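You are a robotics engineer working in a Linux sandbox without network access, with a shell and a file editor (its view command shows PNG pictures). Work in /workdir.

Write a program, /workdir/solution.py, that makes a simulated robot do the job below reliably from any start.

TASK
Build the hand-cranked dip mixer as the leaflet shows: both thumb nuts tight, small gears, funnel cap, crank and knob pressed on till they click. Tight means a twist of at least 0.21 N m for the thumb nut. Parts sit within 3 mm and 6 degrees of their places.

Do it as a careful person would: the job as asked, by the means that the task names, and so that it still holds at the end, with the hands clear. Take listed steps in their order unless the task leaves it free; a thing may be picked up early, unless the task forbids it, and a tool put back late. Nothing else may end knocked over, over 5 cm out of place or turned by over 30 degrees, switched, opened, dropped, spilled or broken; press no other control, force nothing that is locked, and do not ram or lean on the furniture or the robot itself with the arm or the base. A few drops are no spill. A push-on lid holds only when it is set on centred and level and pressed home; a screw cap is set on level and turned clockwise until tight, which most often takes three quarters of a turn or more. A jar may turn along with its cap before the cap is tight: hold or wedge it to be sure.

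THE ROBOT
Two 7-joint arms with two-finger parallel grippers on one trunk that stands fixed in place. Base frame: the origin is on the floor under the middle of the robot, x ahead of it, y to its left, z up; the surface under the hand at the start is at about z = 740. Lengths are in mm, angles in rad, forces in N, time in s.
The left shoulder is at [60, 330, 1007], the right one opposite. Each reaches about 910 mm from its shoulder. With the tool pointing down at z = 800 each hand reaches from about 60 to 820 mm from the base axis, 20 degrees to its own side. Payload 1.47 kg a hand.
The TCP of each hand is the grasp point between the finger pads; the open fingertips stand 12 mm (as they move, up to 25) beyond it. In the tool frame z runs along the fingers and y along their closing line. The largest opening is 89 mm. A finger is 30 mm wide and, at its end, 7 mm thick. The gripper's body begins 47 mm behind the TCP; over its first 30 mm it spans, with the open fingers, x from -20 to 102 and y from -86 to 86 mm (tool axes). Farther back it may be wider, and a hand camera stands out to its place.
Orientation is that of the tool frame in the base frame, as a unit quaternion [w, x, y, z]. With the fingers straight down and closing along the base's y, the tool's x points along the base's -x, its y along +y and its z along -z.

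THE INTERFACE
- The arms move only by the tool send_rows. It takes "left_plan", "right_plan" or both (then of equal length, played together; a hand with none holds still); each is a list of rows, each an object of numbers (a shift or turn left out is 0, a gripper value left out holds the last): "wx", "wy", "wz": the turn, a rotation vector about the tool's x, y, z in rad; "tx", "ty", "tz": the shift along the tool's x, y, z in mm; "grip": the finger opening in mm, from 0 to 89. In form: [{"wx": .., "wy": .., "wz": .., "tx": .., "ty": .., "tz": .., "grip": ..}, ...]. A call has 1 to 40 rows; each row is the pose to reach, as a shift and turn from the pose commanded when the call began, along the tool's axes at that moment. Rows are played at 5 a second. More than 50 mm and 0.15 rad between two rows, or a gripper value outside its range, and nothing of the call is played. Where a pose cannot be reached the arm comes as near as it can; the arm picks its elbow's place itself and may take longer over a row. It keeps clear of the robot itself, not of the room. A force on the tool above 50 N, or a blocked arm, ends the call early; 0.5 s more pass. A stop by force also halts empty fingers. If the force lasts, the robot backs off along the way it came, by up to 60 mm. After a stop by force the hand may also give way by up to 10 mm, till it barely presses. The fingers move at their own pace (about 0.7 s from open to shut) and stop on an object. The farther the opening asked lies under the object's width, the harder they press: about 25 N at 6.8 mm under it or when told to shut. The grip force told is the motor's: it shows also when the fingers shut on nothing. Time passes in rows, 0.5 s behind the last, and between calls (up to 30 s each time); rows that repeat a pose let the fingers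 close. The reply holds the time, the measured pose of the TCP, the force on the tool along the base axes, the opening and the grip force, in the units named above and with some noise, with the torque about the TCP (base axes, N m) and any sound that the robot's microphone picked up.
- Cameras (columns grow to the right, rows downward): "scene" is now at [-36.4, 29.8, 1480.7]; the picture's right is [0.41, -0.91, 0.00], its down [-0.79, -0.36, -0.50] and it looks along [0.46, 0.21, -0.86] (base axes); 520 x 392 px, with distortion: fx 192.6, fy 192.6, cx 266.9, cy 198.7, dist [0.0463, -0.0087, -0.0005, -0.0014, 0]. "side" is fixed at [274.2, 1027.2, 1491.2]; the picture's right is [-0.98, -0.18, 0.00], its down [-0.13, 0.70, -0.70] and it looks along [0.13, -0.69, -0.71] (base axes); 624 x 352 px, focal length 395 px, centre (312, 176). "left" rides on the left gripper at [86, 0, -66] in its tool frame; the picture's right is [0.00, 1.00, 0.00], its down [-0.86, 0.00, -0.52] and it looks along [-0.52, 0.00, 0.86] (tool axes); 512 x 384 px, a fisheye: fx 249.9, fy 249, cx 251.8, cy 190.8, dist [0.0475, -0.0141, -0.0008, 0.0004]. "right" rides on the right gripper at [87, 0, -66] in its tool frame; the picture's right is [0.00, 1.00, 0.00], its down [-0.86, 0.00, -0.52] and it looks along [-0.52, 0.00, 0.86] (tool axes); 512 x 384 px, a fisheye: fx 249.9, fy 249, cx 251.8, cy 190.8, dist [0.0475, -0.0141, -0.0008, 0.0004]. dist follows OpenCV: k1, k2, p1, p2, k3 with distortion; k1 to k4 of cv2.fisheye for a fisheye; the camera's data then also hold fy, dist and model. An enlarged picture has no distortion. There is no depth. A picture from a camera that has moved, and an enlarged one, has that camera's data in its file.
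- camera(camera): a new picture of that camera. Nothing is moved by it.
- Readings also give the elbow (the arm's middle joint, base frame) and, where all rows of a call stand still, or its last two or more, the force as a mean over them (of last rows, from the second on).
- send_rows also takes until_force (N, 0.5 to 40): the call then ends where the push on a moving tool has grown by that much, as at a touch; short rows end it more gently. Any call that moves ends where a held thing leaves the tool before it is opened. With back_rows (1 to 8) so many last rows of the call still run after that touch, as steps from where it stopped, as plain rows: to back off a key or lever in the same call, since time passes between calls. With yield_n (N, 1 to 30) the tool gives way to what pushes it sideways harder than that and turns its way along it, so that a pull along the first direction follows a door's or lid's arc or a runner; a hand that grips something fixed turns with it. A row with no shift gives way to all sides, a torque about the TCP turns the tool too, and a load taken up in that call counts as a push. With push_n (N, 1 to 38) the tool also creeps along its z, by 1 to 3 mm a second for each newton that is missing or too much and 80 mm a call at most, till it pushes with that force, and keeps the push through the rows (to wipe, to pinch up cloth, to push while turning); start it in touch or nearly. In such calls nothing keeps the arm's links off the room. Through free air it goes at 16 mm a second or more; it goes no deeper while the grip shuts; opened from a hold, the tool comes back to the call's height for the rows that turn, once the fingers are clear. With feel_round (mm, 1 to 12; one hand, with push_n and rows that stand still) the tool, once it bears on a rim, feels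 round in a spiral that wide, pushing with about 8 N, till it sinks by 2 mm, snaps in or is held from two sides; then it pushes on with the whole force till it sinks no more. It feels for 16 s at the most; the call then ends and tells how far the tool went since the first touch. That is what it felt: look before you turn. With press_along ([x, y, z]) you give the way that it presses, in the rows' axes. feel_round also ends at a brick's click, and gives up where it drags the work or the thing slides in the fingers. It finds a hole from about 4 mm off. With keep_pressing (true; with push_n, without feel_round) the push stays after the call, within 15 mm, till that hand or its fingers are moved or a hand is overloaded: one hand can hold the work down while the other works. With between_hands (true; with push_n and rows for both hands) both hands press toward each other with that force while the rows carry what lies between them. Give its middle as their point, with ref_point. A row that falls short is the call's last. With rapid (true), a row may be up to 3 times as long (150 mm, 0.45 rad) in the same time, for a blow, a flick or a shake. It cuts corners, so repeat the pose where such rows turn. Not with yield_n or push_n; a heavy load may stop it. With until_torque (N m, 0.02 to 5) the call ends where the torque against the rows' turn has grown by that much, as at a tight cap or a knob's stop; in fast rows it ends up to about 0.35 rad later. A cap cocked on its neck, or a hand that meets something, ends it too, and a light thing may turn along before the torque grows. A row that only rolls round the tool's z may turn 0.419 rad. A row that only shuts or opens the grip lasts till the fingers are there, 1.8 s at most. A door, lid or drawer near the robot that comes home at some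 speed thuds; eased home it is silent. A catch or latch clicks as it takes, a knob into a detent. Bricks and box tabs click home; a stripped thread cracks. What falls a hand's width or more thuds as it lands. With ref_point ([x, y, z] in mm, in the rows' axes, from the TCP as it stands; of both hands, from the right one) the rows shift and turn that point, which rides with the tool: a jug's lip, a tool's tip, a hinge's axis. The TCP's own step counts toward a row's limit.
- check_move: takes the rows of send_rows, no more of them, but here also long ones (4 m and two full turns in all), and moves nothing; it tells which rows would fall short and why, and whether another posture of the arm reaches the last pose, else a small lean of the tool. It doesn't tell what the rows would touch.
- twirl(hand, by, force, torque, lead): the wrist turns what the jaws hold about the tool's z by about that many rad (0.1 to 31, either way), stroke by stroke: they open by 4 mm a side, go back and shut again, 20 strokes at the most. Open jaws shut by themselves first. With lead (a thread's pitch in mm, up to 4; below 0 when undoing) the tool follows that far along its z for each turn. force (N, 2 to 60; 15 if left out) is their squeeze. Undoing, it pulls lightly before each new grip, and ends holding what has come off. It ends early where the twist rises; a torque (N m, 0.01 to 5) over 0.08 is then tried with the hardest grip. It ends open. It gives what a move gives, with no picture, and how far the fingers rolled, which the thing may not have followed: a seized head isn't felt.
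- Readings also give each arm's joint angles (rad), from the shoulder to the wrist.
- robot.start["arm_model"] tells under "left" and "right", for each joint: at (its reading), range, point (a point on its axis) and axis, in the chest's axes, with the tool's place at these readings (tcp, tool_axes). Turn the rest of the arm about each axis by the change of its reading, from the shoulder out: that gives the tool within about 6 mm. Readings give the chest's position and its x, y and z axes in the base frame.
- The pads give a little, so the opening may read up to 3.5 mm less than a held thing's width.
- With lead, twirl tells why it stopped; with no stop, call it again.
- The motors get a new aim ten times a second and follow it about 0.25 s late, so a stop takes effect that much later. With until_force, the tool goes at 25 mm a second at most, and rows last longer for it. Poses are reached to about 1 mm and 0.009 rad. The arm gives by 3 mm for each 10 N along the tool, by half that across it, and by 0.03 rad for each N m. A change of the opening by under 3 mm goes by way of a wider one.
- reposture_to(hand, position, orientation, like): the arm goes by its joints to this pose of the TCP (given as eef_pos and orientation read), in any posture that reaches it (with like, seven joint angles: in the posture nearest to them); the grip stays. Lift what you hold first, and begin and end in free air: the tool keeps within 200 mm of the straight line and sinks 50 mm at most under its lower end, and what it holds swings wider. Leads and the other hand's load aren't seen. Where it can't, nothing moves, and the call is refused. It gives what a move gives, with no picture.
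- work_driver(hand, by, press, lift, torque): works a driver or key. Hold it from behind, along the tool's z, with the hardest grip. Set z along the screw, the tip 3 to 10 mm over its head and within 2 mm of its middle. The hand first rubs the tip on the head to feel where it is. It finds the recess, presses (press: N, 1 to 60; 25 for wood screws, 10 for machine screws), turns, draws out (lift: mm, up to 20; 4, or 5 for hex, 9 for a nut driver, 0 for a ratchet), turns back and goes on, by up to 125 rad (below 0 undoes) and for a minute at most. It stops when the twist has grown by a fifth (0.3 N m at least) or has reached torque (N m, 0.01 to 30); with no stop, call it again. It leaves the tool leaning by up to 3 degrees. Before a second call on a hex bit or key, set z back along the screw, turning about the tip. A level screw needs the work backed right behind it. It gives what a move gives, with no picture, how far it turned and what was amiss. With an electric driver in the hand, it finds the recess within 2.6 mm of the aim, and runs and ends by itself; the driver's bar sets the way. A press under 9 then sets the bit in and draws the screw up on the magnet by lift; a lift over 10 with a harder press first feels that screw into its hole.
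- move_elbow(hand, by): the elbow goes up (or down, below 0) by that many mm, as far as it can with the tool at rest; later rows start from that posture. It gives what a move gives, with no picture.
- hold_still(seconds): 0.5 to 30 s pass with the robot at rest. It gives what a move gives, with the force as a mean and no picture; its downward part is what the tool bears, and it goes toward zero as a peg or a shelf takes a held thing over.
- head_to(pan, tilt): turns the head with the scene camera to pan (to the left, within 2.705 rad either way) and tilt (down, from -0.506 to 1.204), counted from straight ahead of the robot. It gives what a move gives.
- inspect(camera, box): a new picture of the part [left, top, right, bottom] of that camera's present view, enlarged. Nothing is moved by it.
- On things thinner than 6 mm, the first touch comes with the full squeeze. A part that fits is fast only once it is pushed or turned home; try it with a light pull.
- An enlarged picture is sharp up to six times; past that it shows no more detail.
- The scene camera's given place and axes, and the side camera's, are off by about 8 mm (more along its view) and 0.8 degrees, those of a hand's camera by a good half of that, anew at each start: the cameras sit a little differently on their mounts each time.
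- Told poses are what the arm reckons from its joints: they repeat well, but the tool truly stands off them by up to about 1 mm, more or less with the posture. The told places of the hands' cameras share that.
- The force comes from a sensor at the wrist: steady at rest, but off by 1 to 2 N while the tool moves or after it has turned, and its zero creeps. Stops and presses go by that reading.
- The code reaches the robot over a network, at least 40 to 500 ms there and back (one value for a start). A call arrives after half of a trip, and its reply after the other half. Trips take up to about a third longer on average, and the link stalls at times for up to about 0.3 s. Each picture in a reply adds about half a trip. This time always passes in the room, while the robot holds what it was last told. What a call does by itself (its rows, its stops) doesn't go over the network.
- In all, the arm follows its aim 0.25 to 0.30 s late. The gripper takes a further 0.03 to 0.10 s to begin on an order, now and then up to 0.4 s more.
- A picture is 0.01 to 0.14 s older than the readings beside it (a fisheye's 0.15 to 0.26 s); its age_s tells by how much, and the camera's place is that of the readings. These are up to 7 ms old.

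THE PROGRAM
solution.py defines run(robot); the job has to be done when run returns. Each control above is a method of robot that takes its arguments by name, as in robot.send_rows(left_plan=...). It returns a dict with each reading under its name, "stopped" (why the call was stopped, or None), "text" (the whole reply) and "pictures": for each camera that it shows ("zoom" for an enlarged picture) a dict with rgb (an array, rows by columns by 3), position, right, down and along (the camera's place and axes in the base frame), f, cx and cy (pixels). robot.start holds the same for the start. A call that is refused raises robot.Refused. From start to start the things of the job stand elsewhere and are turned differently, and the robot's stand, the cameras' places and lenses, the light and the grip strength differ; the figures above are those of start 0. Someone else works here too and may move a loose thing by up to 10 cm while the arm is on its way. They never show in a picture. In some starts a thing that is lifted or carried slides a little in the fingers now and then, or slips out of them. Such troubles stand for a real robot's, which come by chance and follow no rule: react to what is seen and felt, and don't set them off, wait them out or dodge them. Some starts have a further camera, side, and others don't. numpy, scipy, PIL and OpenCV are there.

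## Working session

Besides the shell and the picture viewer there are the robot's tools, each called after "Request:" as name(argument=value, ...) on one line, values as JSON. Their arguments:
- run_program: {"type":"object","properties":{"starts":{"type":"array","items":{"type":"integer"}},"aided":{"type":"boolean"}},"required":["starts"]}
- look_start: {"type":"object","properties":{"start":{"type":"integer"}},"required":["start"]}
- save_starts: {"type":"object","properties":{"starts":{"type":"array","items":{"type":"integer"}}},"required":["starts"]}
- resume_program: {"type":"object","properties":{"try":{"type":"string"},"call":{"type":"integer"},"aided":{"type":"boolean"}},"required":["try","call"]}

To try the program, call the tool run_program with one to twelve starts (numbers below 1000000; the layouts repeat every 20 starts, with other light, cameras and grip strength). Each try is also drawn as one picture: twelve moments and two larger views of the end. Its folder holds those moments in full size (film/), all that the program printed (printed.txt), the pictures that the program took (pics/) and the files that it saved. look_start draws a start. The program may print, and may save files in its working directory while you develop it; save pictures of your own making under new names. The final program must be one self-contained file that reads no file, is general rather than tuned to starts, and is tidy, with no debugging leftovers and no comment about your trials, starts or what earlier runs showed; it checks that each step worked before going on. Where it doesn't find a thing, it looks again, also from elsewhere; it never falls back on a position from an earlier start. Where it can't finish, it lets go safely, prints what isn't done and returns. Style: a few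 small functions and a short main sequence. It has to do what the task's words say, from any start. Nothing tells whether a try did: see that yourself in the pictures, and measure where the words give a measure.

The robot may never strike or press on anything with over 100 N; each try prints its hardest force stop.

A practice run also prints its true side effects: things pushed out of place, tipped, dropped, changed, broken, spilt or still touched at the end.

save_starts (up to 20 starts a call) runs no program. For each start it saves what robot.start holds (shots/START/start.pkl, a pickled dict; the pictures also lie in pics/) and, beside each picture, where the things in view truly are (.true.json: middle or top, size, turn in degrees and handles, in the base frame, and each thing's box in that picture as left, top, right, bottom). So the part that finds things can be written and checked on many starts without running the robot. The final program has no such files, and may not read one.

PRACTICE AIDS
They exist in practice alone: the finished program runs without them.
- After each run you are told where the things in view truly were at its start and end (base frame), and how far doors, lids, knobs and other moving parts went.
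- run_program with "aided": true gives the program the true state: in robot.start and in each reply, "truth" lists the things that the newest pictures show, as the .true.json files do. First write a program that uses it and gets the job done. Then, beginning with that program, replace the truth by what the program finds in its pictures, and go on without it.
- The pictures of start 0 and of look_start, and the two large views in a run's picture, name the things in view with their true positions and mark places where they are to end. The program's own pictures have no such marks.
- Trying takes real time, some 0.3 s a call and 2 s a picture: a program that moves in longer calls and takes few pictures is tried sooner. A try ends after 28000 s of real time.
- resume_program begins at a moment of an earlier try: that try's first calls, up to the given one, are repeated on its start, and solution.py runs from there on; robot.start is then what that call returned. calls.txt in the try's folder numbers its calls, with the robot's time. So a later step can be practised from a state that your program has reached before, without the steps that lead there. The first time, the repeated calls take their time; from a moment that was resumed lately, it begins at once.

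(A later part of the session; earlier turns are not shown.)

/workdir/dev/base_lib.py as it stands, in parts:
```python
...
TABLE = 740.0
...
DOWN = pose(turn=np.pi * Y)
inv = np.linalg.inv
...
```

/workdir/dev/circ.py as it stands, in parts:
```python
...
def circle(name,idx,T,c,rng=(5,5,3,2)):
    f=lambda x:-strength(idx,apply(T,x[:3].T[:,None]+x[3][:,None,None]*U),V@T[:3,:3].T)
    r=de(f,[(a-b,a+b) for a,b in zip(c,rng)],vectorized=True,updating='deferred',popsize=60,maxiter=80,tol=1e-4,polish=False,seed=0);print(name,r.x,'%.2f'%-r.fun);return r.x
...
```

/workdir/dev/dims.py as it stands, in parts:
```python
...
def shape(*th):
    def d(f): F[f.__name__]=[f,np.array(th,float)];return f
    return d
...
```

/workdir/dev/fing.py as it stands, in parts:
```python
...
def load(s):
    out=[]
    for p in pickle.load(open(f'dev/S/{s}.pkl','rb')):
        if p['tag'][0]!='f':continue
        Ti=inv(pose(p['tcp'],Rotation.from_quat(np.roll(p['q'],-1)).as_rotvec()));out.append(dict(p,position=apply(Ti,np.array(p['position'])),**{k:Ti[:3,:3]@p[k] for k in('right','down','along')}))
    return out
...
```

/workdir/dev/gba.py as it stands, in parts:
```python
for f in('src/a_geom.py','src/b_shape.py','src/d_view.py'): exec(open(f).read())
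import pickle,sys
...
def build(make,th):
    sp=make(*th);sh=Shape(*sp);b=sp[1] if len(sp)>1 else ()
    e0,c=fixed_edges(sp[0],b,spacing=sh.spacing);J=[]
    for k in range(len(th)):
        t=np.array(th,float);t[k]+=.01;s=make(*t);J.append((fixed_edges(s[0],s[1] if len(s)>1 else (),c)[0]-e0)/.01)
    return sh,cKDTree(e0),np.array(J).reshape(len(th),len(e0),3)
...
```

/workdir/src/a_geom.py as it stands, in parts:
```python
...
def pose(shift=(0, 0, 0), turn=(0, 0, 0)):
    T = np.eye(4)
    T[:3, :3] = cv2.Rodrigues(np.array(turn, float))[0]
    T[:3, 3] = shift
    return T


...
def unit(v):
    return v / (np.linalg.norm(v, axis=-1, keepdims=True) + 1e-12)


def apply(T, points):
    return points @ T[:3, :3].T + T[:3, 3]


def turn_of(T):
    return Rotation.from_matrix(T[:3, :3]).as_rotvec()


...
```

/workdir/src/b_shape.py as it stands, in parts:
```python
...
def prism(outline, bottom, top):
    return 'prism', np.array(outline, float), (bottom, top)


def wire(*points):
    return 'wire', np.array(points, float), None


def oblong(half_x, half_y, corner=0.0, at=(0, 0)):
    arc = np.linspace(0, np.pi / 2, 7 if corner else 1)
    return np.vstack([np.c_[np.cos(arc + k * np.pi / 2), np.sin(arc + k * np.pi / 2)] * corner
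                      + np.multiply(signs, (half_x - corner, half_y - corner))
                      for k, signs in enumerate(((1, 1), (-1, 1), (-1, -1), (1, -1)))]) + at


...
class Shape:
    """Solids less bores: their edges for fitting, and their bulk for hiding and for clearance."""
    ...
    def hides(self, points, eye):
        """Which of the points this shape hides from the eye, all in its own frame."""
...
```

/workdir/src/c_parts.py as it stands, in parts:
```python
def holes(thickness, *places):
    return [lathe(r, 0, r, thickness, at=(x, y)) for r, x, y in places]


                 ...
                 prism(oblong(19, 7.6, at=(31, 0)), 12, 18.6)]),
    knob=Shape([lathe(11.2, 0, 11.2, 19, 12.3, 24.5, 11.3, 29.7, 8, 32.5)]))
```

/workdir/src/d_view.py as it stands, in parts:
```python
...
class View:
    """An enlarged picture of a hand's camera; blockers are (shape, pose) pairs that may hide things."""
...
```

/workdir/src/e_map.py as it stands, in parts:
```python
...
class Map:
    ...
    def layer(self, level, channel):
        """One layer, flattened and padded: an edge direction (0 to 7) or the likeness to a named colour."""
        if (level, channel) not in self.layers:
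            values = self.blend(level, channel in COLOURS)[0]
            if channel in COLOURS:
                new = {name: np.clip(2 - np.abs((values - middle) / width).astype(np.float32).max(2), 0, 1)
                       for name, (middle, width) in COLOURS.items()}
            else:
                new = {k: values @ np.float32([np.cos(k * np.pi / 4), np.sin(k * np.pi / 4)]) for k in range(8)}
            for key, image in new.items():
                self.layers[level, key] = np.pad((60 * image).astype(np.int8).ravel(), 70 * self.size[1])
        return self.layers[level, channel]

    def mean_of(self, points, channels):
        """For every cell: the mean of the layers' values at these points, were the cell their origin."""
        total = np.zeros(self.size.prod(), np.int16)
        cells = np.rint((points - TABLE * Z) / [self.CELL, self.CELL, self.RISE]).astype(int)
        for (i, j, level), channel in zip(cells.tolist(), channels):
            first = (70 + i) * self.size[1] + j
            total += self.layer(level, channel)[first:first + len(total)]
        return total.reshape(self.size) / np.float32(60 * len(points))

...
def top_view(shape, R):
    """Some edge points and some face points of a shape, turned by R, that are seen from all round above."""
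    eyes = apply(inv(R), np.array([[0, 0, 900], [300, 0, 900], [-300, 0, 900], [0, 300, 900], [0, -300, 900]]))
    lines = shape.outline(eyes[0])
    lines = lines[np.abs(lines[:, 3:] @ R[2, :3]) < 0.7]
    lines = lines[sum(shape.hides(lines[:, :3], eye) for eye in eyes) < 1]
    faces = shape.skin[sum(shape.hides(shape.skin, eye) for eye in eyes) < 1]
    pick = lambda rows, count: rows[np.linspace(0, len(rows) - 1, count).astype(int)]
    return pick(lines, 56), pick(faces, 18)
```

View /workdir/dev/o.png

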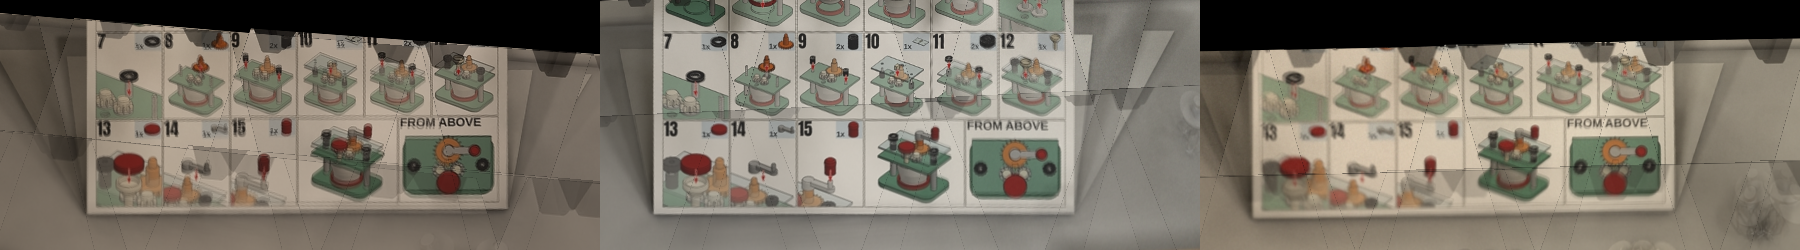

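```bash
cd /workdir && df -h /workdir | tail -1; du -sh runs dev; ls runs/008_start12 runs/008_start12/pics | head -20; cat runs/008_start12/pics/$(ls runs/008_start12/pics | grep json | sed -n 10p); python3 - <<'EOF'
import pickle,numpy as np
np.set_printoptions(precision=3,suppress=True,linewidth=200)
d=pickle.load(open('shots/3/start.pkl','rb'))
for h in('left','right'):
    m=d['arm_model'][h];print(h,np.array(m['range']).T,np.array(m['at']),np.array(m['axis'])[0],np.array(m['point'])[0],sep='\n')
print(d['chest position'],d['left_eef_pos'],d['right_eef_pos'])
print([pickle.load(open(f'shots/{s}/start.pkl','rb'))['chest position'] for s in range(0,20,3)])
print([(pickle.load(open(f'shots/{s}/start.pkl','rb'))['left_eef_pos'],pickle.load(open(f'shots/{s}/start.pkl','rb'))['right_eef_pos']) for s in range(0,20,4)])
EOF
head -30 runs/008_start12/printed.txt | cut -c1-400
```

```text
/dev/vda        252G  3.1G   79G   4% /
1.1G	runs
597M	dev
runs/008_start12:
P.pkl
calls.txt
film
film.png
pics
printed.txt
solution.py

runs/008_start12/pics:
000_left.json
000_left.png
000_right.json
000_right.png
000_scene.json
000_scene.png
000_side.json
000_side.png
006_zoom.json
006_zoom.png
{"position": [400.4, -250.6, 1010.6], "right": [-1.0, -0.0017, -0.0004], "down": [-0.0004, -0.0016, 1.0], "along": [-0.0017, 1.0, 0.0016], "f": 693.4, "cx": 258.3, "cy": 173.4, "age_s": 0.186}left
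[[-3.054 -2.025 -3.054 -0.052 -3.054 -1.658 -3.054]
 [ 3.054  2.059  3.054  3.159  3.054  3.107  3.054]]
[ 1.068 -0.409 -0.395  2.079 -0.154  1.444 -2.418]
[ 0.  0. -1.]
[ 60. 330.   0.]
right
[[-3.054 -2.025 -3.054 -0.052 -3.054 -1.658 -3.054]
 [ 3.054  2.059  3.054  3.159  3.054  3.107  3.054]]
[ 1.031 -0.442 -0.371  2.086 -0.156  1.473 -2.433]
[0. 0. 1.]
[  60. -330.    0.]
[0.1, -0.0, 1006.9] [369.8, 130.2, 1081.1] [364.6, -142.6, 1088.1]
[[0.0, 0.1, 1007.0], [0.1, -0.0, 1006.9], [0.1, -0.1, 1006.9], [-0.2, 0.1, 1006.9], [-0.2, 0.1, 1007.2], [0.0, -0.1, 1007.0], [-0.1, 0.1, 1006.9]]
[([443.7, 292.4, 1040.2], [441.6, -137.1, 1019.5]), ([392.9, 357.0, 1043.0], [385.6, -67.3, 1051.8]), ([466.7, 402.9, 1088.4], [448.7, -113.2, 1019.7]), ([423.7, 187.6, 1077.8], [433.0, -163.4, 1049.6]), ([454.6, 88.3, 1005.8], [398.4, -235.2, 1060.1])]
1.1 s dq 0.25 off [0.33 0.  ] q err 0.009 None
time_s: 1.1
left_eef_pos: [399.9, 149.9, 1000.3]
left_orientation: [0.001, 0.002, 1.0, 0.0]
left_contact_force: [-0.5, -0.7, -0.2]
left_wrist_torque: [0.11, -0.07, 0.0]
left_width: 88.9
left_grasp_force: 0.0
left_joint angles: [0.496, -0.307, -0.007, 2.258, -0.003, 1.19, -2.656]
left_elbow: [26.0, 349.0, 1301.9]
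right_eef_pos: [433.0, -163.3, 1049.8]
right_orientation: [0.001, 0.0, 1.0, 0.0]
right_contact_force: [-0.1, 0.0, -0.3]
right_wrist_torque: [0.01, -0.01, 0.0]
right_width: 88.9
right_grasp_force: 0.1
right_joint angles: [1.489, -0.421, -0.887, 2.044, -0.328, 1.382, -2.431]
right_elbow: [93.0, -422.0, 1288.0]
chest position: [-0.2, 0.1, 1007.2]
chest axes: [[1.0, 0.0, 0.0], [0.0, 1.0, 0.0], [0.0, 0.0, 1.0]]
head pan, tilt: [0.333, 1.037]
5.8 s dq 3.55 off [0.37 0.  ] q err 0.020 None
5.5 s dq 0.07 off [0.84 0.  ] q err 0.033 None
2.7 s dq 1.58 off [0.36 0.  ] q err 0.055 None
1.8 s dq 0.91 off [0.95 0.01] q err 0.021 None
6.2 s dq 1.18 off [0.14 0.  ] q err 0.002 None
1.9 s dq 0.26 off [0.87 0.  ] q err 0.005 None
1.6 s dq 0.09 off [0.88 0.  ] q err 0.005 None
3.0 s dq 1.90 off [0.33 0.  ] q err 0.013 None
2.9 s dq 1.88 off [0.67 0.  ] q err 0.020 None
```

```bash
cd /workdir && cat > src/f_arm.py <<'EOF'


# ---------------------------------------------------------------- the arms

CAMERA = np.array([86.5, 0, -66])


class Trouble(Exception):
    """A step did not go as planned, and has to be begun again."""


def tip_of(width):
    """How far the fingertips stand beyond the TCP."""
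    return np.sqrt(55 ** 2 - (width / 2 - 9) ** 2) - 30


def hand_boxes(width):
    """Lower and upper corners of boxes round one half of the hand: finger, backing, knuckles, body, camera, wrist."""
    half, tip = width / 2, tip_of(width)
    return np.array([[(-15, half, tip - 42), (15, half + 7, tip)], [(-8, half, tip - 62), (8, half + 14, tip - 10)],
                     [(-13, half + 3, tip - 75), (13, half + 27, tip - 42)], [(-13, 0, -110), (13, half + 48, tip - 62)],
                     [(-38, 0, -160), (38, 54, -47)], [(-57, 0, -125), (110, 16, -62)], [(-52, 0, -300), (52, 52, -160)]])


def box_distance(points, boxes):
    outside = np.maximum(boxes[:, None, 0] - points, points - boxes[:, None, 1])
    return np.min(np.linalg.norm(np.maximum(outside, 0), axis=2) + np.minimum(outside.max(2), 0), initial=99)


def hand_clearance(T, width, points):
    """How far the hand at T keeps from the points and from the table."""
    boxes, local = hand_boxes(width), (points - T[:3, 3]) @ T[:3, :3]
    local = local[(np.abs(local - [25, 0, -130]) < [120, 130, 190]).all(1)]
    local[:, 1] = np.abs(local[:, 1])
    lowest = T[2, 3] + (boxes * [T[2, 0], -abs(T[2, 1]), T[2, 2]]).min(1).sum(1).min()
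    return min(box_distance(local, boxes), lowest - TABLE + 2)


FINGER = Shape([prism(oblong(17, 4.5, at=(0, 3.5)), -45, 1.2), prism(oblong(9, 7, at=(0, 8)), -45, -8.5),
                prism(oblong(15, 14, at=(0, 14)), -80, -40)])


class Arm:
    def __init__(self, robot, side):
        self.robot, self.side, self.mount = robot, side, np.eye(4)
        model, chest = robot.start['arm_model'][side], np.transpose(robot.start['chest axes'])
        self.points = np.array(model['point']) @ chest.T + robot.start['chest position']
        self.axes = unit(np.array(model['axis']) @ chest.T)
        self.rest, self.limits = np.array(model['at']), np.array(model['range'])
        self.read(robot.start)
        self.rest_tool = self.tool

    def read(self, reply):
        value = lambda name: np.array(reply[f'{self.side}_{name}'], float)
        self.tool = pose(value('eef_pos'), Rotation.from_quat(np.roll(value('orientation'), -1)).as_rotvec())
        self.joints, self.width, self.force = value('joint angles'), float(value('width')), value('contact_force')
        return reply

    def chain(self, joints):
        """The tool's pose at these joint angles, and a point on each joint's axis with that axis."""
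        T, points, axes = np.eye(4), [], []
        for point, axis, by in zip(self.points, self.axes, joints - self.rest):
            points.append(apply(T, point))
            axes.append(T[:3, :3] @ axis)
            step = pose(turn=axis * by)
            step[:3, 3] = point - step[:3, :3] @ point
            T = T @ step
        return T @ self.rest_tool, np.array(points), np.array(axes)

    def solve(self, goal):
        """Joint angles for the goal with the elbow up and room to move on, or None."""
        wrist = goal[:3, 3] - 247 * goal[:3, 2] - self.points[0]
        if np.linalg.norm(wrist) > 760:
            return None
        joints = np.array([np.arctan2(wrist[1], wrist[0]) * self.axes[0][2], 0, 0, 1.9, 0, 1.3, 0])
        T, _, axes = self.chain(joints)
        joints[6] = turn_of(goal @ inv(T)) @ axes[6]
        for _ in range(20):
            T, points, axes = self.chain(joints)
            error = np.r_[(goal[:3, 3] - T[:3, 3]) / 300, turn_of(goal @ inv(T))]
            if np.abs(error).max() < 2e-3:
                joints[6] = (joints[6] + np.pi) % (2 * np.pi) - np.pi
                room = np.minimum(joints - self.limits[:, 0], self.limits[:, 1] - joints)
                return joints if (room > [0.2, 0.1, 0, 0.7, 0.2, 0.15, 0.25]).all() else None
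            J = np.hstack([np.cross(axes, T[:3, 3] - points) / 300, axes]).T * [1, 1, 0, 1, 1, 1, 1]
            step = J.T @ np.linalg.solve(J @ J.T + 1e-3 * np.eye(6), error)
            joints += step * min(1, 0.5 / np.abs(step).max())
        return None

    def jump(self, goal, joints):
        """Goes to the goal by the joints."""
        orientation = np.roll(Rotation.from_matrix(goal[:3, :3]).as_quat(), 1)
        return self.read(self.robot.reposture_to(hand=self.side, position=goal[:3, 3].tolist(),
                                                 orientation=orientation.tolist(), like=joints.tolist()))

    def move(self, goal, step=30, wait=0, grip=None, **options):
        """Goes straight to the goal, by step mm a row, and stays there for wait more rows."""
        change = inv(self.tool) @ goal
        change = np.r_[change[:3, 3], turn_of(change)]
        count = min(40 - wait, 1 + int(max(np.linalg.norm(change[:3]) / step, np.linalg.norm(change[3:]) / 0.12)))
        rows = [dict(zip(('tx', 'ty', 'tz', 'wx', 'wy', 'wz'), (change * min(1, (k + 1) / count)).tolist()),
                     **({} if grip is None else {'grip': float(grip)})) for k in range(count + wait)]
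        return self.read(self.robot.send_rows(**{self.side + '_plan': rows}, **options))

    def look(self, point, radius, blockers=(), settle=True):
        """An enlarged picture of what lies within radius of the point."""
        if settle:
            self.read(self.robot.hold_still(seconds=0.5))
        x, y, z = apply(inv(self.tool), point) - CAMERA
        right, down, ahead = y, -0.856 * x - 0.518 * z, -0.518 * x + 0.856 * z
        aside = np.hypot(right, down) + 1e-6
        half = np.clip(255 * radius / np.hypot(aside, ahead), 40, 180)
        middle = np.array([252, 191]) + np.array([right, down]) / aside * 252 * np.arctan2(aside, ahead)
        middle = np.clip(middle, half, np.array([512, 384]) - half)
        box = np.r_[middle - half, middle + half].astype(int).tolist()
        picture = self.read(self.robot.inspect(camera=self.side, box=box))['pictures']['zoom']
        finger = pose([0, self.width / 2, tip_of(self.width)])
        fingers = [(FINGER, self.tool @ pose(turn=turn * Z) @ finger) for turn in (0, np.pi)]
        return View(picture, self.mount, [*blockers, *fingers])
EOF
python3 - <<'EOF'
exec(open('dev/lib.py').read())
class R: start=pickle.load(open('shots/3/start.pkl','rb'))
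a=Arm(R,'left')
for r in(200,230,260,300,400,500,600,650,680,700,720):
    row=[]
    for z in(765,900,1020):
        a.limits=np.array([[-9,9]]*7);t=time.time();q=a.solve(pose([60+r,330,z],np.pi*Z)@DOWN);row.append(None if q is None else q[[1,3,5]])
    print(r,*row,'%.1f ms'%(1e3*(time.time()-t)))
EOF
```

```text
200 [-0.48  3.19  0.43] [-1.02  2.98  1.18] [-1.02  2.64  1.52] 2.9 ms
230 [-0.33  3.09  0.38] [-0.84  2.91  1.08] [-0.89  2.59  1.45] 2.9 ms
260 [-0.21  2.99  0.36] [-0.69  2.83  1.  ] [-0.77  2.53  1.39] 2.5 ms
300 [-0.08  2.85  0.37] [-0.51  2.72  0.93] [-0.62  2.44  1.32] 2.4 ms
400 [0.18 2.51 0.45] [-0.14  2.4   0.88] [-0.26  2.16  1.24] 2.0 ms
500 [0.42 2.13 0.59] [0.17 2.03 0.94] [0.07 1.8  1.27] 1.3 ms
600 [0.69 1.67 0.78] [0.5  1.57 1.08] [0.44 1.3  1.4 ] 2.1 ms
650 [0.85 1.37 0.91] [0.69 1.26 1.2 ] [0.71 0.88 1.55] 2.7 ms
680 [0.98 1.15 1.01] [0.84 1.   1.3 ] None 10.5 ms
700 [1.08 0.96 1.1 ] [0.98 0.75 1.41] None 11.0 ms
720 [1.25 0.65 1.24] None None 0.1 ms
```

```bash
cd /workdir && python3 - <<'EOF'
s=open('src/f_arm.py').read()
s=s.replace("return joints if (room > [0.2, 0.1, 0, 0.7, 0.2, 0.15, 0.25]).all() else None","return joints if (room > [0.2, 0.1, 0, 0.08, 0.2, 0.15, 0.25]).all() and joints[3] > 0.7 else None")
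s=s.replace('''    def jump(self''','''    def nearest(self, goals):
        """Of the goals that can be reached, the one that takes the least joint motion, and its joint angles."""
        options = [(goal, joints) for goal in goals if (joints := self.solve(goal)) is not None]
        return min(options, key=lambda option: np.linalg.norm(option[1] - self.joints), default=None)

    def jump(self''')
s+='''
    def glance(self, eye, target):
        """A wide picture of the target from high above the table, with the fingers out of view."""
        lean = np.cross(-Z, unit(target - eye))
        option = self.nearest(pose(eye, lean) @ pose(turn=yaw * Z) @ DOWN @ pose(turn=0.245 * Y) @ pose(-CAMERA)
                              for yaw in circle(12))
        if option:
            self.jump(*option)
            return self.look(target, 0.455 * np.linalg.norm(target - eye))
'''
open('src/f_arm.py','w').write(s)
s=open('src/a_geom.py').read()
s=s.replace('''def apply(''','''def circle(count):
    return np.arange(count) * 2 * np.pi / count


def apply(''');open('src/a_geom.py','w').write(s)
s=open('src/c_parts.py').read()
s=s.replace("8, 32.5)]))\n","""8, 32.5)]),
    rack=Shape([prism(oblong(110.5, 24), 70, 78)], holes(78, (13.2, -75, 0), (13.2, 0, 0), (13.2, 75, 0)),
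               bulk=[prism(oblong(110.5, 24), 0, 70), prism(oblong(113, 34), 0, 7)]),
    leaflet=Shape([wire((-210, 130, 3), (-210, 0, 3), (210, 0, 3), (210, 130, 3)), wire((-200, 93, 3), (200, 93, 3))],
                  bulk=[prism(oblong(210, 148.5, at=(0, 148.5)), 0, 2)]))
""");open('src/c_parts.py','w').write(s)
s=open('src/e_map.py').read()
s=s.replace("70 * self.size[1]","130 * self.size[1]").replace("(70 + i)","(130 + i)")
s=s.replace("               glass=","               wood=((1.15, 0.3, 0.2), (0.5, 0.12, 0.12)), glass=")
s=s.replace("    faces = shape.skin[sum(shape.hides(shape.skin, eye) for eye in eyes) < 1]\n","""    heights = shape.skin @ R[2, :3]
    faces = shape.skin[heights < heights.min() + 110]
    faces = faces[sum(shape.hides(faces, eye) for eye in eyes) < 1]
""").replace("    lines = lines[np.abs(lines[:, 3:] @ R[2, :3]) < 0.7]\n","    lines = lines[np.abs(lines[:, 3:] @ R[2, :3]) < 0.9]\n")
open('src/e_map.py','w').write(s)
EOF
cat > dev/build.sh <<'EOF'
#!/bin/bash
# usage: dev/build.sh [extra dev files appended]
cd /workdir; cat src/*.py "$@" > solution.py; python3 -m py_compile solution.py && wc -l solution.py
EOF
chmod +x dev/build.sh
cat > dev/x_survey.py <<'EOF'


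def run(robot):
    import pickle,time
    np.set_printoptions(precision=2,suppress=True,linewidth=200)
    L,R=Arm(robot,'left'),Arm(robot,'right');out=[]
    def park(a):
        s=1 if a is L else -1
        a.jump(*a.nearest(pose([330,330*s+170*s,1060],y*Z)@DOWN for y in circle(12)))
    def keep(v,a,tag):
        if v is None: print('none',a.side);return
        out.append(dict(tag=tag,hand=a.side,rgb=v.rgb,position=v.told[:3,3],right=v.told[:3,0],down=v.told[:3,1],along=v.told[:3,2],f=v.f,cx=v.middle[0],cy=v.middle[1],tool=a.tool,w=a.width))
    park(R);V=[]
    for a,ys in((L,(60,200,340,480,620)),(R,(-80,-220,-360))):
        for k,y in enumerate(ys):
            for x,ax in((270,250),(380,380),(490,530),(600,680))[::(-1)**k]:
                v=a.glance(np.array([x,y,1120.]),np.array([ax,y,TABLE]));keep(v,a,'survey');V.append(v)
        park(a)
    print('t',robot.hold_still(seconds=.5)['time_s'])
    t=[t for t in robot.start.get('truth',[]) if t['name']=='mixer base']
    c=np.array([*t[0]['centre'][:2],TABLE+60])
    for a in(L,R):
        out_=unit((c-a.points[0])*[1,1,0])
        for lean in(0,.2,.4,.6):
            poses=[[pose(c,lean*np.cross(out_,Z))@pose(turn=(np.arctan2(out_[1],out_[0])+np.pi+y)*Z)@DOWN@pose(-d*Z) for y in(-2.1,0,2.1)[::s]] for d,s in((150,1),(240,-1))]
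            poses=[(T,a.solve(T)) for T in sum(poses,[])]
            if all(q is not None for _,q in poses): break
        print(a.side,lean,[q is not None for _,q in poses])
        for T,q in poses:
            if q is not None: a.jump(T,q);keep(a.look(c-30*Z,115),a,'cal')
        park(a)
    print('t',robot.hold_still(seconds=.5)['time_s'])
    pickle.dump(out,open('P.pkl','wb'))
EOF
dev/build.sh dev/x_survey.py
```

```text
588 solution.py
```

Request:
run_program(starts=[20,23,26,38], aided=true)

```text
start 20: the program crashed; ended at 6 s after 4 calls; force stops 0; side effects: none; picture: runs/009_start20/film.png
truly, at the start (base frame, mm): mixer base middle [395.0, 220.0, 813.0], turned -90.0 degrees; bowl ring middle [334.0, 417.0, 747.0], turned -93.0 degrees; dip bowl middle [453.0, 409.0, 775.0], turned -91.0 degrees; gear deck middle [363.0, 595.0, 776.0], turned 40.0 degrees; mixer whisk middle [405.0, 99.0, 754.0], turned -100.0 degrees; mixer whisk middle [619.0, -146.0, 785.0], turned 128.0 degrees; thrust washer middle [385.0, 53.0, 761.0], turned -90.0 degrees; drive gear middle [255.0, -8.0, 778.0], turned 0.0 degrees; spacer sleeve middle [308.0, -176.0, 762.0], turned -56.0 degrees; spacer sleeve middle [199.0, 80.0, 752.0], turned 155.0 degrees; gear cover middle [576.0, 550.0, 765.0], turned 0.0 degrees; feed funnel middle [472.0, -90.0, 811.0], turned -98.0 degrees; small gear middle [527.0, 274.0, 749.0], turned -87.0 degrees; small gear middle [264.0, 253.0, 749.0], turned -44.0 degrees; thumb nut middle [225.0, 167.0, 748.0], turned -16.0 degrees; thumb nut middle [455.0, -196.0, 748.0], turned -62.0 degrees
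truly, at the end (base frame, mm): mixer base middle [395.0, 220.0, 813.0], turned -90.0 degrees; bowl ring middle [334.0, 417.0, 747.0], turned -93.0 degrees; dip bowl middle [453.0, 409.0, 775.0], turned -91.0 degrees; gear deck middle [363.0, 595.0, 776.0], turned 40.0 degrees; mixer whisk middle [405.0, 99.0, 754.0], turned -100.0 degrees; mixer whisk middle [619.0, -146.0, 785.0], turned 128.0 degrees; thrust washer middle [385.0, 53.0, 761.0], turned -90.0 degrees; drive gear middle [255.0, -8.0, 778.0], turned 0.0 degrees; spacer sleeve middle [308.0, -176.0, 762.0], turned -56.0 degrees; spacer sleeve middle [199.0, 80.0, 752.0], turned 155.0 degrees; gear cover middle [576.0, 550.0, 765.0], turned 0.0 degrees; feed funnel middle [472.0, -90.0, 811.0], turned -98.0 degrees; small gear middle [527.0, 274.0, 749.0], turned -87.0 degrees; small gear middle [264.0, 253.0, 749.0], turned -44.0 degrees; thumb nut middle [225.0, 167.0, 748.0], turned -16.0 degrees; thumb nut middle [455.0, -196.0, 748.0], turned -62.0 degrees
Traceback (most recent call last):
  File "solution.py", line 572, in run
    v=a.glance(np.array([x,y,1120.]),np.array([ax,y,TABLE]));keep(v,a,'survey');V.append(v)
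  File "solution.py", line 555, in glance
    return self.look(target, 0.455 * np.linalg.norm(target - eye))
           ~~~~~~~~~^^^^^^^^^^^^^^^^^^^^^^^^^^^^^^^^^^^^^^^^^^^^^^
  File "solution.py", line 543, in look
    picture = self.read(self.robot.inspect(camera=self.side, box=box))['pictures']['zoom']
              ~~~~~~~~~^^^^^^^^^^^^^^^^^^^^^^^^^^^^^^^^^^^^^^^^^^^^^^^
  File "solution.py", line 477, in read
    self.tool = pose(value('eef_pos'), Rotation.from_quat(np.roll(value('orientation'), -1)).as_rotvec())
                     ~~~~~^^^^^^^^^^^
  File "solution.py", line 476, in <lambda>
    value = lambda name: np.array(reply[f'{self.side}_{name}'], float)
                                  ~~~~~^^^^^^^^^^^^^^^^^^^^^^^
KeyError: 'left_eef_pos'

start 23: the program crashed; ended at 6 s after 4 calls; force stops 0; side effects: none; picture: runs/009_start23/film.png
truly, at the start (base frame, mm): mixer base middle [507.0, 111.0, 813.0], turned -85.0 degrees; bowl ring middle [441.0, 343.0, 747.0], turned -93.0 degrees; dip bowl middle [559.0, 308.0, 775.0], turned -91.0 degrees; gear deck middle [415.0, 457.0, 775.0], turned -9.0 degrees; mixer whisk middle [308.0, -197.0, 785.0], turned -81.0 degrees; mixer whisk middle [614.0, 116.0, 785.0], turned 156.0 degrees; thrust washer middle [485.0, -47.0, 761.0], turned -90.0 degrees; drive gear middle [351.0, -365.0, 768.0], turned -170.0 degrees; spacer sleeve middle [390.0, 138.0, 752.0], turned -50.0 degrees; spacer sleeve middle [315.0, -115.0, 750.0], turned 2.0 degrees; gear cover middle [609.0, 490.0, 765.0], turned -93.0 degrees; feed funnel middle [574.0, -196.0, 811.0], turned -92.0 degrees; small gear middle [327.0, 178.0, 757.0], turned 56.0 degrees; small gear middle [472.0, -240.0, 759.0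], turned -151.0 degrees; thumb nut middle [680.0, -145.0, 748.0], turned -147.0 degrees; thumb nut middle [392.0, 67.0, 748.0], turned 118.0 degrees
truly, at the end (base frame, mm): mixer base middle [507.0, 111.0, 813.0], turned -85.0 degrees; bowl ring middle [441.0, 343.0, 747.0], turned -93.0 degrees; dip bowl middle [559.0, 308.0, 775.0], turned -91.0 degrees; gear deck middle [415.0, 457.0, 775.0], turned -9.0 degrees; mixer whisk middle [308.0, -197.0, 785.0], turned -81.0 degrees; mixer whisk middle [614.0, 116.0, 785.0], turned 156.0 degrees; thrust washer middle [485.0, -47.0, 761.0], turned -90.0 degrees; drive gear middle [351.0, -365.0, 768.0], turned -170.0 degrees; spacer sleeve middle [390.0, 138.0, 752.0], turned -50.0 degrees; spacer sleeve middle [315.0, -115.0, 750.0], turned 2.0 degrees; gear cover middle [609.0, 490.0, 765.0], turned -93.0 degrees; feed funnel middle [574.0, -196.0, 811.0], turned -92.0 degrees; small gear middle [327.0, 178.0, 757.0], turned 56.0 degrees; small gear middle [472.0, -240.0, 759.0], turned -151.0 degrees; thumb nut middle [680.0, -145.0, 748.0], turned -147.0 degrees; thumb nut middle [392.0, 67.0, 748.0], turned 118.0 degrees
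Traceback (most recent call last):
  File "solution.py", line 572, in run
    v=a.glance(np.array([x,y,1120.]),np.array([ax,y,TABLE]));keep(v,a,'survey');V.append(v)
  File "solution.py", line 555, in glance
    return self.look(target, 0.455 * np.linalg.norm(target - eye))
           ~~~~~~~~~^^^^^^^^^^^^^^^^^^^^^^^^^^^^^^^^^^^^^^^^^^^^^^
  File "solution.py", line 543, in look
    picture = self.read(self.robot.inspect(camera=self.side, box=box))['pictures']['zoom']
              ~~~~~~~~~^^^^^^^^^^^^^^^^^^^^^^^^^^^^^^^^^^^^^^^^^^^^^^^
  File "solution.py", line 477, in read
    self.tool = pose(value('eef_pos'), Rotation.from_quat(np.roll(value('orientation'), -1)).as_rotvec())
                     ~~~~~^^^^^^^^^^^
  File "solution.py", line 476, in <lambda>
    value = lambda name: np.array(reply[f'{self.side}_{name}'], float)
                                  ~~~~~^^^^^^^^^^^^^^^^^^^^^^^
KeyError: 'left_eef_pos'

start 26: the program crashed; ended at 6 s after 4 calls; force stops 0; side effects: none; picture: runs/009_start26/film.png
truly, at the start (base frame, mm): mixer base middle [532.0, 66.0, 813.0], turned -91.0 degrees; bowl ring middle [415.0, 230.0, 747.0], turned -89.0 degrees; dip bowl middle [532.0, 242.0, 775.0], turned -92.0 degrees; gear deck middle [483.0, 410.0, 775.0], turned -167.0 degrees; mixer whisk middle [632.0, -176.0, 785.0], turned 37.0 degrees; mixer whisk middle [403.0, 5.0, 785.0], turned -63.0 degrees; thrust washer middle [486.0, -119.0, 761.0], turned -99.0 degrees; drive gear middle [624.0, -368.0, 768.0], turned -115.0 degrees; spacer sleeve middle [319.0, 74.0, 752.0], turned 12.0 degrees; spacer sleeve middle [418.0, -313.0, 762.0], turned -54.0 degrees; gear cover middle [725.0, 434.0, 765.0], turned -5.0 degrees; feed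 funnel middle [581.0, -268.0, 811.0], turned -91.0 degrees; small gear middle [350.0, 143.0, 749.0], turned 130.0 degrees; small gear middle [339.0, -24.0, 749.0], turned 152.0 degrees; thumb nut middle [397.0, -169.0, 758.0], turned 98.0 degrees; thumb nut middle [399.0, -99.0, 758.0], turned 109.0 degrees
truly, at the end (base frame, mm): mixer base middle [532.0, 66.0, 813.0], turned -91.0 degrees; bowl ring middle [415.0, 230.0, 747.0], turned -89.0 degrees; dip bowl middle [532.0, 242.0, 775.0], turned -92.0 degrees; gear deck middle [483.0, 410.0, 775.0], turned -167.0 degrees; mixer whisk middle [632.0, -176.0, 785.0], turned 37.0 degrees; mixer whisk middle [403.0, 5.0, 785.0], turned -63.0 degrees; thrust washer middle [486.0, -119.0, 761.0], turned -99.0 degrees; drive gear middle [624.0, -368.0, 768.0], turned -115.0 degrees; spacer sleeve middle [319.0, 74.0, 752.0], turned 12.0 degrees; spacer sleeve middle [418.0, -313.0, 762.0], turned -54.0 degrees; gear cover middle [725.0, 434.0, 765.0], turned -5.0 degrees; feed funnel middle [581.0, -268.0, 811.0], turned -91.0 degrees; small gear middle [350.0, 143.0, 749.0], turned 130.0 degrees; small gear middle [339.0, -24.0, 749.0], turned 152.0 degrees; thumb nut middle [397.0, -169.0, 758.0], turned 98.0 degrees; thumb nut middle [399.0, -99.0, 758.0], turned 109.0 degrees
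Traceback (most recent call last):
  File "solution.py", line 572, in run
    v=a.glance(np.array([x,y,1120.]),np.array([ax,y,TABLE]));keep(v,a,'survey');V.append(v)
  File "solution.py", line 555, in glance
    return self.look(target, 0.455 * np.linalg.norm(target - eye))
           ~~~~~~~~~^^^^^^^^^^^^^^^^^^^^^^^^^^^^^^^^^^^^^^^^^^^^^^
  File "solution.py", line 543, in look
    picture = self.read(self.robot.inspect(camera=self.side, box=box))['pictures']['zoom']
              ~~~~~~~~~^^^^^^^^^^^^^^^^^^^^^^^^^^^^^^^^^^^^^^^^^^^^^^^
  File "solution.py", line 477, in read
    self.tool = pose(value('eef_pos'), Rotation.from_quat(np.roll(value('orientation'), -1)).as_rotvec())
                     ~~~~~^^^^^^^^^^^
  File "solution.py", line 476, in <lambda>
    value = lambda name: np.array(reply[f'{self.side}_{name}'], float)
                                  ~~~~~^^^^^^^^^^^^^^^^^^^^^^^
KeyError: 'left_eef_pos'

start 38: the program crashed; ended at 6 s after 4 calls; force stops 0; side effects: none; picture: runs/009_start38/film.png
truly, at the start (base frame, mm): mixer base middle [578.0, 204.0, 813.0], turned 13.0 degrees; bowl ring middle [497.0, 439.0, 747.0], turned -91.0 degrees; dip bowl middle [647.0, 390.0, 775.0], turned -80.0 degrees; gear deck middle [435.0, 447.0, 775.0], turned 88.0 degrees; mixer whisk middle [558.0, 11.0, 760.0], turned -111.0 degrees; mixer whisk middle [629.0, 74.0, 785.0], turned -8.0 degrees; thrust washer middle [535.0, 53.0, 761.0], turned -90.0 degrees; drive gear middle [470.0, -123.0, 778.0], turned 161.0 degrees; spacer sleeve middle [372.0, -35.0, 752.0], turned 121.0 degrees; spacer sleeve middle [366.0, 225.0, 752.0], turned 66.0 degrees; gear cover middle [709.0, 567.0, 763.0], turned -5.0 degrees; feed funnel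 middle [626.0, -155.0, 811.0], turned -95.0 degrees; small gear middle [372.0, 46.0, 749.0], turned -41.0 degrees; small gear middle [343.0, -192.0, 749.0], turned 86.0 degrees; thumb nut middle [407.0, -261.0, 748.0], turned 38.0 degrees; thumb nut middle [539.0, -32.0, 758.0], turned 94.0 degrees
truly, at the end (base frame, mm): mixer base middle [578.0, 204.0, 813.0], turned 13.0 degrees; bowl ring middle [497.0, 439.0, 747.0], turned -91.0 degrees; dip bowl middle [647.0, 390.0, 775.0], turned -80.0 degrees; gear deck middle [435.0, 447.0, 775.0], turned 88.0 degrees; mixer whisk middle [558.0, 11.0, 760.0], turned -111.0 degrees; mixer whisk middle [629.0, 74.0, 785.0], turned -8.0 degrees; thrust washer middle [535.0, 53.0, 761.0], turned -90.0 degrees; drive gear middle [470.0, -123.0, 778.0], turned 161.0 degrees; spacer sleeve middle [372.0, -35.0, 752.0], turned 121.0 degrees; spacer sleeve middle [366.0, 225.0, 752.0], turned 66.0 degrees; gear cover middle [709.0, 567.0, 763.0], turned -5.0 degrees; feed funnel middle [626.0, -155.0, 811.0], turned -95.0 degrees; small gear middle [372.0, 46.0, 749.0], turned -41.0 degrees; small gear middle [343.0, -192.0, 749.0], turned 86.0 degrees; thumb nut middle [407.0, -261.0, 748.0], turned 38.0 degrees; thumb nut middle [539.0, -32.0, 758.0], turned 94.0 degrees
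Traceback (most recent call last):
  File "solution.py", line 572, in run
    v=a.glance(np.array([x,y,1120.]),np.array([ax,y,TABLE]));keep(v,a,'survey');V.append(v)
  File "solution.py", line 555, in glance
    return self.look(target, 0.455 * np.linalg.norm(target - eye))
           ~~~~~~~~~^^^^^^^^^^^^^^^^^^^^^^^^^^^^^^^^^^^^^^^^^^^^^^
  File "solution.py", line 543, in look
    picture = self.read(self.robot.inspect(camera=self.side, box=box))['pictures']['zoom']
              ~~~~~~~~~^^^^^^^^^^^^^^^^^^^^^^^^^^^^^^^^^^^^^^^^^^^^^^^
  File "solution.py", line 477, in read
    self.tool = pose(value('eef_pos'), Rotation.from_quat(np.roll(value('orientation'), -1)).as_rotvec())
                     ~~~~~^^^^^^^^^^^
  File "solution.py", line 476, in <lambda>
    value = lambda name: np.array(reply[f'{self.side}_{name}'], float)
                                  ~~~~~^^^^^^^^^^^^^^^^^^^^^^^
KeyError: 'left_eef_pos'
```

```bash
cd /workdir && sed -i "s/picture = self.read(self.robot.inspect(camera=self.side, box=box))\['pictures'\]\['zoom'\]/picture = self.robot.inspect(camera=self.side, box=box)['pictures']['zoom']/" src/f_arm.py && dev/build.sh dev/x_survey.py
```

```text
588 solution.py
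```

Request:
run_program(starts=[38], aided=true)

```text
start 38: the program ran to its end; ended at 156 s after 139 calls; force stops 0; side effects: none; picture: runs/010_start38/film.png
truly, at the start (base frame, mm): mixer base middle [578.0, 204.0, 813.0], turned 13.0 degrees; bowl ring middle [497.0, 439.0, 747.0], turned -91.0 degrees; dip bowl middle [647.0, 390.0, 775.0], turned -80.0 degrees; gear deck middle [435.0, 447.0, 775.0], turned 88.0 degrees; mixer whisk middle [558.0, 11.0, 760.0], turned -111.0 degrees; mixer whisk middle [629.0, 74.0, 785.0], turned -8.0 degrees; thrust washer middle [535.0, 53.0, 761.0], turned -90.0 degrees; drive gear middle [470.0, -123.0, 778.0], turned 161.0 degrees; spacer sleeve middle [372.0, -35.0, 752.0], turned 121.0 degrees; spacer sleeve middle [366.0, 225.0, 752.0], turned 66.0 degrees; gear cover middle [709.0, 567.0, 763.0], turned -5.0 degrees; feed funnel middle [626.0, -155.0, 811.0], turned -95.0 degrees; small gear middle [372.0, 46.0, 749.0], turned -41.0 degrees; small gear middle [343.0, -192.0, 749.0], turned 86.0 degrees; thumb nut middle [407.0, -261.0, 748.0], turned 38.0 degrees; thumb nut middle [539.0, -32.0, 758.0], turned 94.0 degrees
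truly, at the end (base frame, mm): mixer base middle [578.0, 204.0, 813.0], turned 13.0 degrees; bowl ring middle [497.0, 439.0, 747.0], turned -91.0 degrees; dip bowl middle [647.0, 390.0, 775.0], turned -80.0 degrees; gear deck middle [435.0, 447.0, 775.0], turned 88.0 degrees; mixer whisk middle [558.0, 11.0, 760.0], turned -111.0 degrees; mixer whisk middle [629.0, 74.0, 785.0], turned -8.0 degrees; thrust washer middle [535.0, 53.0, 761.0], turned -90.0 degrees; drive gear middle [470.0, -123.0, 778.0], turned 161.0 degrees; spacer sleeve middle [372.0, -35.0, 752.0], turned 121.0 degrees; spacer sleeve middle [366.0, 225.0, 752.0], turned 66.0 degrees; gear cover middle [709.0, 567.0, 763.0], turned -5.0 degrees; feed funnel middle [626.0, -155.0, 811.0], turned -95.0 degrees; small gear middle [372.0, 46.0, 749.0], turned -41.0 degrees; small gear middle [343.0, -192.0, 749.0], turned 86.0 degrees; thumb nut middle [407.0, -261.0, 748.0], turned 38.0 degrees; thumb nut middle [539.0, -32.0, 758.0], turned 94.0 degrees
t 96.8
left 0 [True, True, True, True, True, True]
right 0.2 [True, True, True, True, True, True]
t 156.2
```

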